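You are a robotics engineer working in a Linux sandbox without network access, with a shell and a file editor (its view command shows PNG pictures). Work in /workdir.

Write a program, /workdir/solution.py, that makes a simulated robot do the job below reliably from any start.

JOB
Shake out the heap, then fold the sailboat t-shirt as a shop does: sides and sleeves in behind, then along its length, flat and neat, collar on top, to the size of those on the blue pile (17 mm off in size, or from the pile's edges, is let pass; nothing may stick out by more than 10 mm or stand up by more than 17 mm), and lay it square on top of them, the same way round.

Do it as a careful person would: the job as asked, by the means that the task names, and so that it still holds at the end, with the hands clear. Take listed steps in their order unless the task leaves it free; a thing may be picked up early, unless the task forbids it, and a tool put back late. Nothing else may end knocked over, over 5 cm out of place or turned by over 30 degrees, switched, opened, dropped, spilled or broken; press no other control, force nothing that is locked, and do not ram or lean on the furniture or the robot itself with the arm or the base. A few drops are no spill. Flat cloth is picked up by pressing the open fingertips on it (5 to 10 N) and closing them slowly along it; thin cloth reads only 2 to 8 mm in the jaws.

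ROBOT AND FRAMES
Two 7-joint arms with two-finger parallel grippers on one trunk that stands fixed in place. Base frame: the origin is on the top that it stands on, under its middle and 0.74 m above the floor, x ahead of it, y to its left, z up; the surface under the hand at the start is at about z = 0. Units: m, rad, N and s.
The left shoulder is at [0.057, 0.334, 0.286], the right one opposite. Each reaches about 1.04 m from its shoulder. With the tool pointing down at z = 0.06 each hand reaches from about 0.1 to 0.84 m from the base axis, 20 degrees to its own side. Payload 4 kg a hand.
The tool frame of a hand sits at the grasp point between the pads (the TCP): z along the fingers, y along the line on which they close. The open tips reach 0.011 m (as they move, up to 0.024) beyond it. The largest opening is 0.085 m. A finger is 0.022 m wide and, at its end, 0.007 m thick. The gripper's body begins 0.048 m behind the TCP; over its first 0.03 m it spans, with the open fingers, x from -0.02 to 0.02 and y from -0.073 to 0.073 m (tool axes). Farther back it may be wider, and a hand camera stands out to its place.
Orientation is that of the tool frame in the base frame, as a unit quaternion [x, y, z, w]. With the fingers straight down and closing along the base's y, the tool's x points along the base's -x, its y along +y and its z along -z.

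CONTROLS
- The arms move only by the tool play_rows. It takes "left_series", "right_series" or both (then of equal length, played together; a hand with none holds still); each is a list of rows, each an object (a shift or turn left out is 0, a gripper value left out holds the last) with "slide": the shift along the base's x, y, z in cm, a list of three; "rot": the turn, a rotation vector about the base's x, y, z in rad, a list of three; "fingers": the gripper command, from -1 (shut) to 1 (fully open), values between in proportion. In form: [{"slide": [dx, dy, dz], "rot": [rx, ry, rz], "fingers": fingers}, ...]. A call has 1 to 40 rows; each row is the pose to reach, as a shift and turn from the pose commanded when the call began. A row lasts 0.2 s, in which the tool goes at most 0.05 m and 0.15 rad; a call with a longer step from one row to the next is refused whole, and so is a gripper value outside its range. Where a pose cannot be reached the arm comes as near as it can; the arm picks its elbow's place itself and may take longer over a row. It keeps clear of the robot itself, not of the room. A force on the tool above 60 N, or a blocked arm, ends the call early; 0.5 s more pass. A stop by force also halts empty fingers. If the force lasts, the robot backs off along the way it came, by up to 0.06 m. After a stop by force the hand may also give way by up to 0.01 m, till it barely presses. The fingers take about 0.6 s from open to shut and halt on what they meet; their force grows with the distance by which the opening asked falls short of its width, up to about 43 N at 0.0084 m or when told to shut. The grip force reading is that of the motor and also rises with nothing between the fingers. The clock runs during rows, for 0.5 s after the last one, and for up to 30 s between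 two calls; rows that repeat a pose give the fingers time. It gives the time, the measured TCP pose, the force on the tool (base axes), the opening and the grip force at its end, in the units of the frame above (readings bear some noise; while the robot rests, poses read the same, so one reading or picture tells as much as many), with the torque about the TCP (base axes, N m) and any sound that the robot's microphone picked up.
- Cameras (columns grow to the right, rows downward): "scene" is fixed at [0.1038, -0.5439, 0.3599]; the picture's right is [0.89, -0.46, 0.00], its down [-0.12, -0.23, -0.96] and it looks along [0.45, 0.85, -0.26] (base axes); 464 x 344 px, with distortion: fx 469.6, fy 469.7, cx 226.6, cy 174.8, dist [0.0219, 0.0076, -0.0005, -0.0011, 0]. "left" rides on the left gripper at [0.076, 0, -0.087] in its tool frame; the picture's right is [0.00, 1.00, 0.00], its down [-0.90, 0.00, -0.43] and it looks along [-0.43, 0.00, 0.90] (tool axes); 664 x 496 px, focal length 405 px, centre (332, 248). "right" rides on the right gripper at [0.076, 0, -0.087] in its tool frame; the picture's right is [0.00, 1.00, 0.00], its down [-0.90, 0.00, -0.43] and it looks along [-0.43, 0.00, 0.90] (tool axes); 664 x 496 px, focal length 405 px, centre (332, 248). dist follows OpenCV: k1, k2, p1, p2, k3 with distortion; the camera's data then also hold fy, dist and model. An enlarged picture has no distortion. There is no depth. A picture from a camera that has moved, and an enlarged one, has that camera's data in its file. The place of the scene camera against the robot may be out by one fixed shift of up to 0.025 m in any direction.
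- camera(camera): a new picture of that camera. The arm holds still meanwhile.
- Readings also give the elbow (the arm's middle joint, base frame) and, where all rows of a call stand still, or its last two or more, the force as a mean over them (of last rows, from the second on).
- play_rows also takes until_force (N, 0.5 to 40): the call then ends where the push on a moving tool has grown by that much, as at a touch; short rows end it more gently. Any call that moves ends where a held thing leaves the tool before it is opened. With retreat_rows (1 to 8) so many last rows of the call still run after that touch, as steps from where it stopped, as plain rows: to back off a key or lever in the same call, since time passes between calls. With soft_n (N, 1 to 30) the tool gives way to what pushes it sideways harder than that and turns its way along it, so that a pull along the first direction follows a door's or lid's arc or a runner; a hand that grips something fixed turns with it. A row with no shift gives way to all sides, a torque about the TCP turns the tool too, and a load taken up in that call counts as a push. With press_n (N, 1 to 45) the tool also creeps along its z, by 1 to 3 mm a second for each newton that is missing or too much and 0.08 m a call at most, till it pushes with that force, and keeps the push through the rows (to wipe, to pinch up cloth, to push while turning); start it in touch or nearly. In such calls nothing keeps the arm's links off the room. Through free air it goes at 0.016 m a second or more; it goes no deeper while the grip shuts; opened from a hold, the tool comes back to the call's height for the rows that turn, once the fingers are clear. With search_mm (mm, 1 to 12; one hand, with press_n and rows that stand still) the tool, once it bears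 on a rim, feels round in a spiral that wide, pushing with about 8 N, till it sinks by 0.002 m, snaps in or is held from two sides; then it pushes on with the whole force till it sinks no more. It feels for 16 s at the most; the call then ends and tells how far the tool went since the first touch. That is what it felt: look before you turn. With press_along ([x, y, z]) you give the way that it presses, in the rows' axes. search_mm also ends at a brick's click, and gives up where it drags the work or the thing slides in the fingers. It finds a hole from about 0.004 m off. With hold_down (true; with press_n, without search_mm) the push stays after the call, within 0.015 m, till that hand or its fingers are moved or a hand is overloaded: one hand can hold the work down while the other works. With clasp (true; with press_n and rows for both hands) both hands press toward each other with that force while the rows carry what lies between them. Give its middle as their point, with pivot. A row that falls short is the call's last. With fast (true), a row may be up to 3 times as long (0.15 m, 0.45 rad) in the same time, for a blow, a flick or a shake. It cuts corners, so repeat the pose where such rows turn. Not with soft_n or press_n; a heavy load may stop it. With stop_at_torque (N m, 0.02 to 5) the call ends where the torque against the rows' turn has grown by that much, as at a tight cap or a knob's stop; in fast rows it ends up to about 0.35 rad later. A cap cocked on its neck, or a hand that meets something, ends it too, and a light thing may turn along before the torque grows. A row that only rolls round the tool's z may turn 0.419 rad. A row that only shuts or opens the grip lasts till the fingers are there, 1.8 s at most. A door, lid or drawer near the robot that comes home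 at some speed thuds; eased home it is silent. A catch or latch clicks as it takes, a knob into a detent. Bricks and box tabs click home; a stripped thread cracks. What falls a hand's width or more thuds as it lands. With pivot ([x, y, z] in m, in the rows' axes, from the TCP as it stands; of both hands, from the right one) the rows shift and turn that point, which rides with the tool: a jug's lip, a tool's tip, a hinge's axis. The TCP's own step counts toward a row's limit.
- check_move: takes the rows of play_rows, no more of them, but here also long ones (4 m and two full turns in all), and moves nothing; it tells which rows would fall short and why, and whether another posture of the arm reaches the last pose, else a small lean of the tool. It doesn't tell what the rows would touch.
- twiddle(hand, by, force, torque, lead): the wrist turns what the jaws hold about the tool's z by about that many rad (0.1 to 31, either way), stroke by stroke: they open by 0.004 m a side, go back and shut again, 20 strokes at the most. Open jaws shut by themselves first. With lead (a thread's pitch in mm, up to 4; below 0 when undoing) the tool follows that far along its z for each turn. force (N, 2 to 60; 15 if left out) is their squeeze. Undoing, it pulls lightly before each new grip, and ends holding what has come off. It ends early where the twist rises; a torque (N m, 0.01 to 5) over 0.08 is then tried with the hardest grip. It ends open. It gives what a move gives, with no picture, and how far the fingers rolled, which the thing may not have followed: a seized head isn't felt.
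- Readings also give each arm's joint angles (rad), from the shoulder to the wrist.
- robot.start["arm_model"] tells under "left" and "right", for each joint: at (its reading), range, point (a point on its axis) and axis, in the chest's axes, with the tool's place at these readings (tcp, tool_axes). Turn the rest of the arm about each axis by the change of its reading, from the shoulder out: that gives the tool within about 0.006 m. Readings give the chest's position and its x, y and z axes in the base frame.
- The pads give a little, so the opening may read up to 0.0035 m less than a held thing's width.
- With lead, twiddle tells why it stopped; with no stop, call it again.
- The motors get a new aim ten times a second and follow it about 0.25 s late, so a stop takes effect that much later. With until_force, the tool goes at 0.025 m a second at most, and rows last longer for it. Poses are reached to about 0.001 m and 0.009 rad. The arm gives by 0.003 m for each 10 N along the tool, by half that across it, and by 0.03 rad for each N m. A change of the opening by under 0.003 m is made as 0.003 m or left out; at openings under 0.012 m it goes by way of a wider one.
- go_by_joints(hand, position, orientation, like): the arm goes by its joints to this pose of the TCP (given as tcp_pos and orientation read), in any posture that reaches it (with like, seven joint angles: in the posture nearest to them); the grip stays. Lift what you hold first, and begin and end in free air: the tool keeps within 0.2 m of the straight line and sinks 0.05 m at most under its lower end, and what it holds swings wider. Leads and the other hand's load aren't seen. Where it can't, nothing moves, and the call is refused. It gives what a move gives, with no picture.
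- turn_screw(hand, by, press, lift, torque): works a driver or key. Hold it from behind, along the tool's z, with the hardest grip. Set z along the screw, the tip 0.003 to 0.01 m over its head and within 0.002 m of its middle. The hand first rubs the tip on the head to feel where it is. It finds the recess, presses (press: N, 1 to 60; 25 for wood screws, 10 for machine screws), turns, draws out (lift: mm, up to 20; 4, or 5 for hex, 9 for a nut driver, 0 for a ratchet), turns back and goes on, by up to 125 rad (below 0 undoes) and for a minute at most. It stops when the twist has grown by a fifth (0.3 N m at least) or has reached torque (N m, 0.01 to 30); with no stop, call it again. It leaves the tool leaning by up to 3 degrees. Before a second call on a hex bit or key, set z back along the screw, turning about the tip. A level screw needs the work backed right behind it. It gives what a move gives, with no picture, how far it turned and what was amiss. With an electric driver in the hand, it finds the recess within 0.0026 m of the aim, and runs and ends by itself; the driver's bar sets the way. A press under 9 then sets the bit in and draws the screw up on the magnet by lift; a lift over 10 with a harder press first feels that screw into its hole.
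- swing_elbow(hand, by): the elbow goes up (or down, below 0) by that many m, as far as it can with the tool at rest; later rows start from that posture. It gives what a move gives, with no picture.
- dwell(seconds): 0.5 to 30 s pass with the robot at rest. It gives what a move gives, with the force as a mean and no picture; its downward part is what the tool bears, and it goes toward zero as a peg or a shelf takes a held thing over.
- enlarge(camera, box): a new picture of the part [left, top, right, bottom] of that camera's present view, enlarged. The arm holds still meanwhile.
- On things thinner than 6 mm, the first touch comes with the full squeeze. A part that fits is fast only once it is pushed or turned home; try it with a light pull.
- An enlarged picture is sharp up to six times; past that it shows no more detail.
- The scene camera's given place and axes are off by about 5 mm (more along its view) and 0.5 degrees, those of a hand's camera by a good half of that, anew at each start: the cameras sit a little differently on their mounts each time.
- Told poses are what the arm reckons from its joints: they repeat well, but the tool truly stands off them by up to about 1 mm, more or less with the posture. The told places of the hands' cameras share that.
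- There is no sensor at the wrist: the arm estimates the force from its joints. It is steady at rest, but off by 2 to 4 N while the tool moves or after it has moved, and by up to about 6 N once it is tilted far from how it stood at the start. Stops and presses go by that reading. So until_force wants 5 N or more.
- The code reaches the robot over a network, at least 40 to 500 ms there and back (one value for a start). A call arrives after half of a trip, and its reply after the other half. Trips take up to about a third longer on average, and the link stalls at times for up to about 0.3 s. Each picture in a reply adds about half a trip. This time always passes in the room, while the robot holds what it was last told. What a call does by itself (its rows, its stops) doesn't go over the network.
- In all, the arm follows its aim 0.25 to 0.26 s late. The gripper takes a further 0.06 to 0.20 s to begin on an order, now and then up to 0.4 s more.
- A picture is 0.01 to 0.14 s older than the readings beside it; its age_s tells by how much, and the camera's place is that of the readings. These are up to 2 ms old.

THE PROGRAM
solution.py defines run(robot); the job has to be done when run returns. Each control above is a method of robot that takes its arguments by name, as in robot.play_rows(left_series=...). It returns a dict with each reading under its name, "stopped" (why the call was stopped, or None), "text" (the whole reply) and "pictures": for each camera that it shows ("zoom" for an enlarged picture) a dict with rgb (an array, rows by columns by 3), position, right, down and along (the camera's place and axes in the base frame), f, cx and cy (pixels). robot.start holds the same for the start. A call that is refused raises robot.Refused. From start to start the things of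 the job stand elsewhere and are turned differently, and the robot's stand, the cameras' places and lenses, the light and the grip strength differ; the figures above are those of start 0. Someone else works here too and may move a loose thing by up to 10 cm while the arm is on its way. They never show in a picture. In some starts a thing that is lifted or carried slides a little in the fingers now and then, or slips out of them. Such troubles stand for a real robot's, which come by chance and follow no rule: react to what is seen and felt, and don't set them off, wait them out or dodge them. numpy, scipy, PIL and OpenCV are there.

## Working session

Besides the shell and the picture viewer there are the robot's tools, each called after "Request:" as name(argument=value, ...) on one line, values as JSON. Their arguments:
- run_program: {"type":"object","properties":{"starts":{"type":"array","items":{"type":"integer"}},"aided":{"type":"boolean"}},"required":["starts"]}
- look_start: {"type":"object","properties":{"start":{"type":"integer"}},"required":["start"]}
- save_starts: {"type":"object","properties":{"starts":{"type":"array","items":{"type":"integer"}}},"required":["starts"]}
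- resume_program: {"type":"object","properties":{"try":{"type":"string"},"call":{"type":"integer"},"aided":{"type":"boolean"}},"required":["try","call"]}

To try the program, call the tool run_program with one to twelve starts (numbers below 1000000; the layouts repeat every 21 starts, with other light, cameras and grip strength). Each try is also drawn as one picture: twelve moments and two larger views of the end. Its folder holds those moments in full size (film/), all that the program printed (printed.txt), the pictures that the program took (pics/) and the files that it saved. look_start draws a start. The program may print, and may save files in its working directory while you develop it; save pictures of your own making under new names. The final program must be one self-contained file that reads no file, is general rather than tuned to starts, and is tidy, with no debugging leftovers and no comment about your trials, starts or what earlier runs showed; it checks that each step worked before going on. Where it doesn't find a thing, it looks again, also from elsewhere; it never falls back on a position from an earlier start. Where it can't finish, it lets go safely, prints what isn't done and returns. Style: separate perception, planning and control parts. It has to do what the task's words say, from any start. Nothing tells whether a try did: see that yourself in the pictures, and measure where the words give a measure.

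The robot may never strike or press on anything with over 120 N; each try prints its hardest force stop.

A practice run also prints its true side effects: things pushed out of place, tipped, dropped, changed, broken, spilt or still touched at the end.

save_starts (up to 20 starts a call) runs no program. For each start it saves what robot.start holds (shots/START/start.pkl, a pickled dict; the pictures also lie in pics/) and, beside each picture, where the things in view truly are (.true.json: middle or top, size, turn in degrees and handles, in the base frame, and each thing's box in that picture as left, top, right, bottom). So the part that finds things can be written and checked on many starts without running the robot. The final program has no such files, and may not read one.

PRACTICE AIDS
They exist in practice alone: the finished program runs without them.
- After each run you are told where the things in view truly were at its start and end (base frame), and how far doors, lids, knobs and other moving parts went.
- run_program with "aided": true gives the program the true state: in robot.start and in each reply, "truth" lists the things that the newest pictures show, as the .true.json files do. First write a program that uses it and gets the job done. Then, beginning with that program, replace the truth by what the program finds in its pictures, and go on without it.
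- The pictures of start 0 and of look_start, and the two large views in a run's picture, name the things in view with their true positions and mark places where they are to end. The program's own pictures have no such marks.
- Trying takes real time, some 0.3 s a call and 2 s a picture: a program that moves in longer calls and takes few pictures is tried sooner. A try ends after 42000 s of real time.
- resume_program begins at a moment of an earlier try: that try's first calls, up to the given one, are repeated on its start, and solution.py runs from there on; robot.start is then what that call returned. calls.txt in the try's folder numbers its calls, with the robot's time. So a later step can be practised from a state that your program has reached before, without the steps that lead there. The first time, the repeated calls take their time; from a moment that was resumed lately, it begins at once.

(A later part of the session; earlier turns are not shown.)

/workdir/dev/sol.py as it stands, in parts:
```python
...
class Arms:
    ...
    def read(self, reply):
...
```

View /workdir/view/a.png

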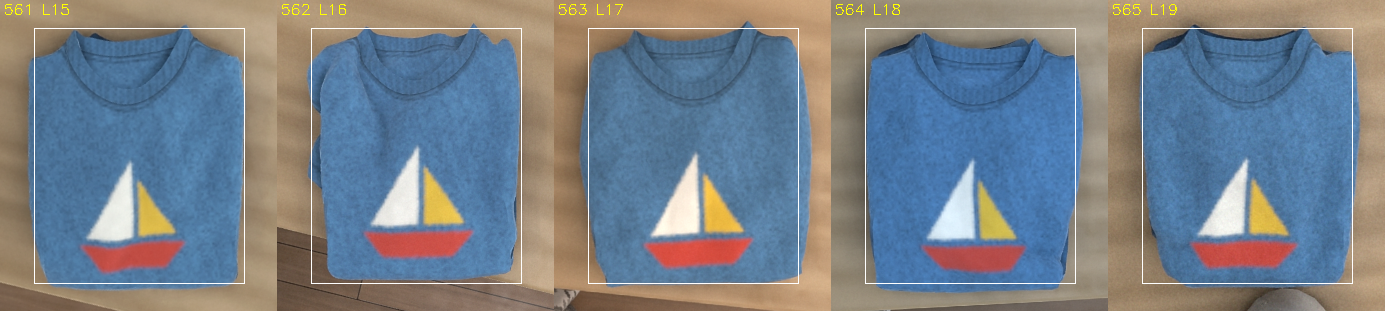

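View /workdir/view/b.png

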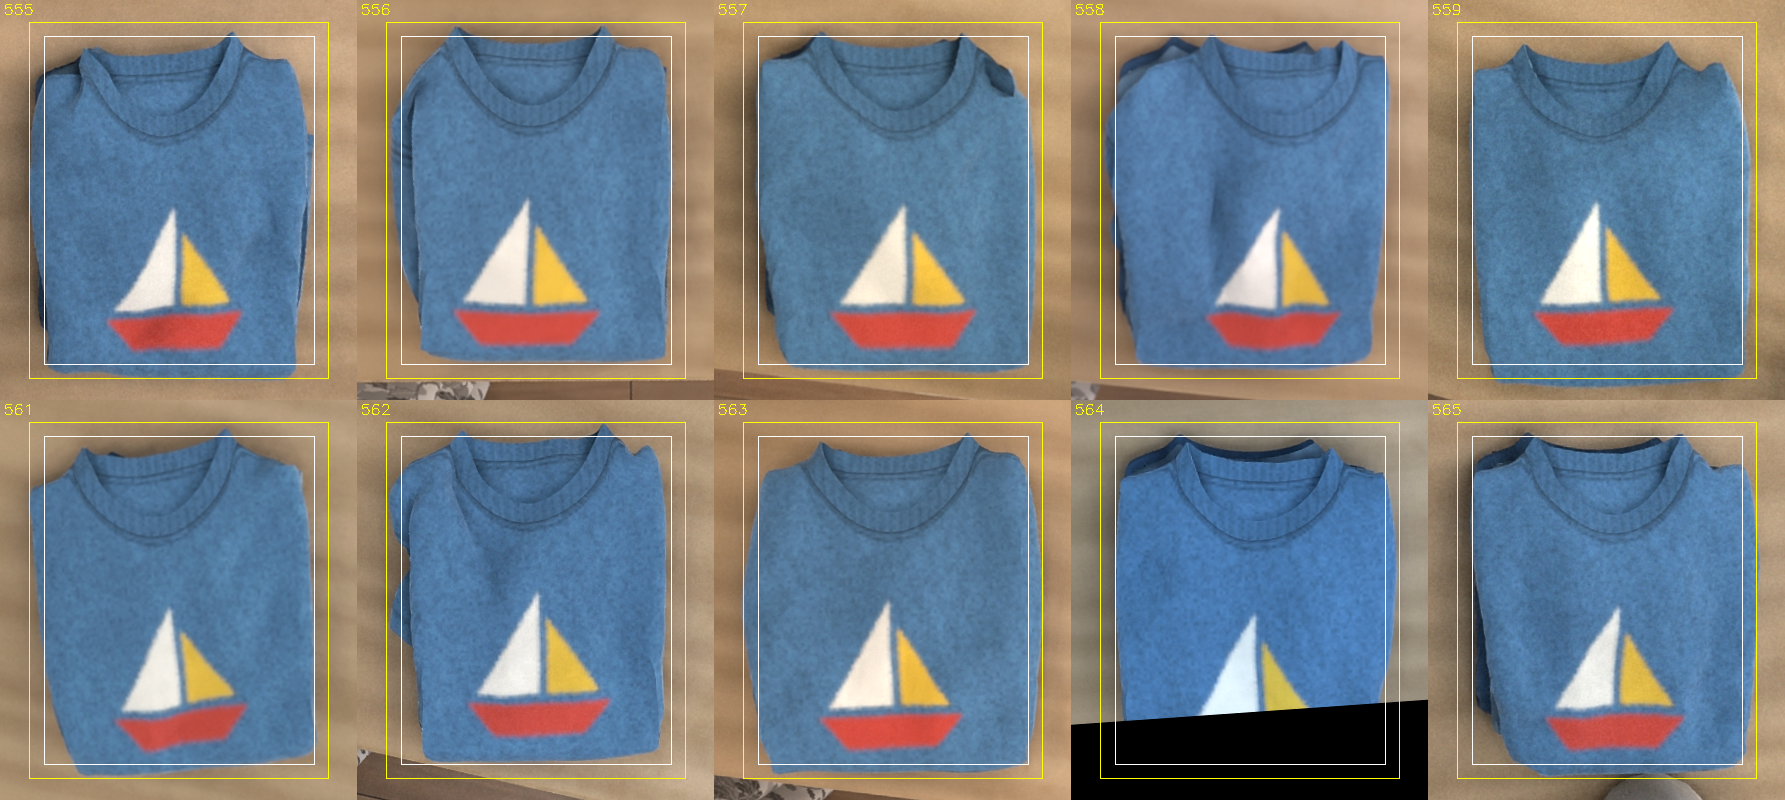

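```bash
cd /workdir; ls -la solution.py; cmp solution.py dev/sol.py && echo same_as_dev; wc -l solution.py; python -c "import ast;ast.parse(open('solution.py').read());print('parses')"; ls
```

```text
-rw-r--r-- 1 agent agent 107909 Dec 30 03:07 solution.py
same_as_dev
2121 solution.py
parses
dev
keep
pics
runs
shots
solution.py
src
src_v1
src_v10
src_v11
src_v12
src_v13
src_v14
src_v2
src_v3
src_v4
src_v5
src_v6
src_v7
src_v8
src_v9
start0
view
```

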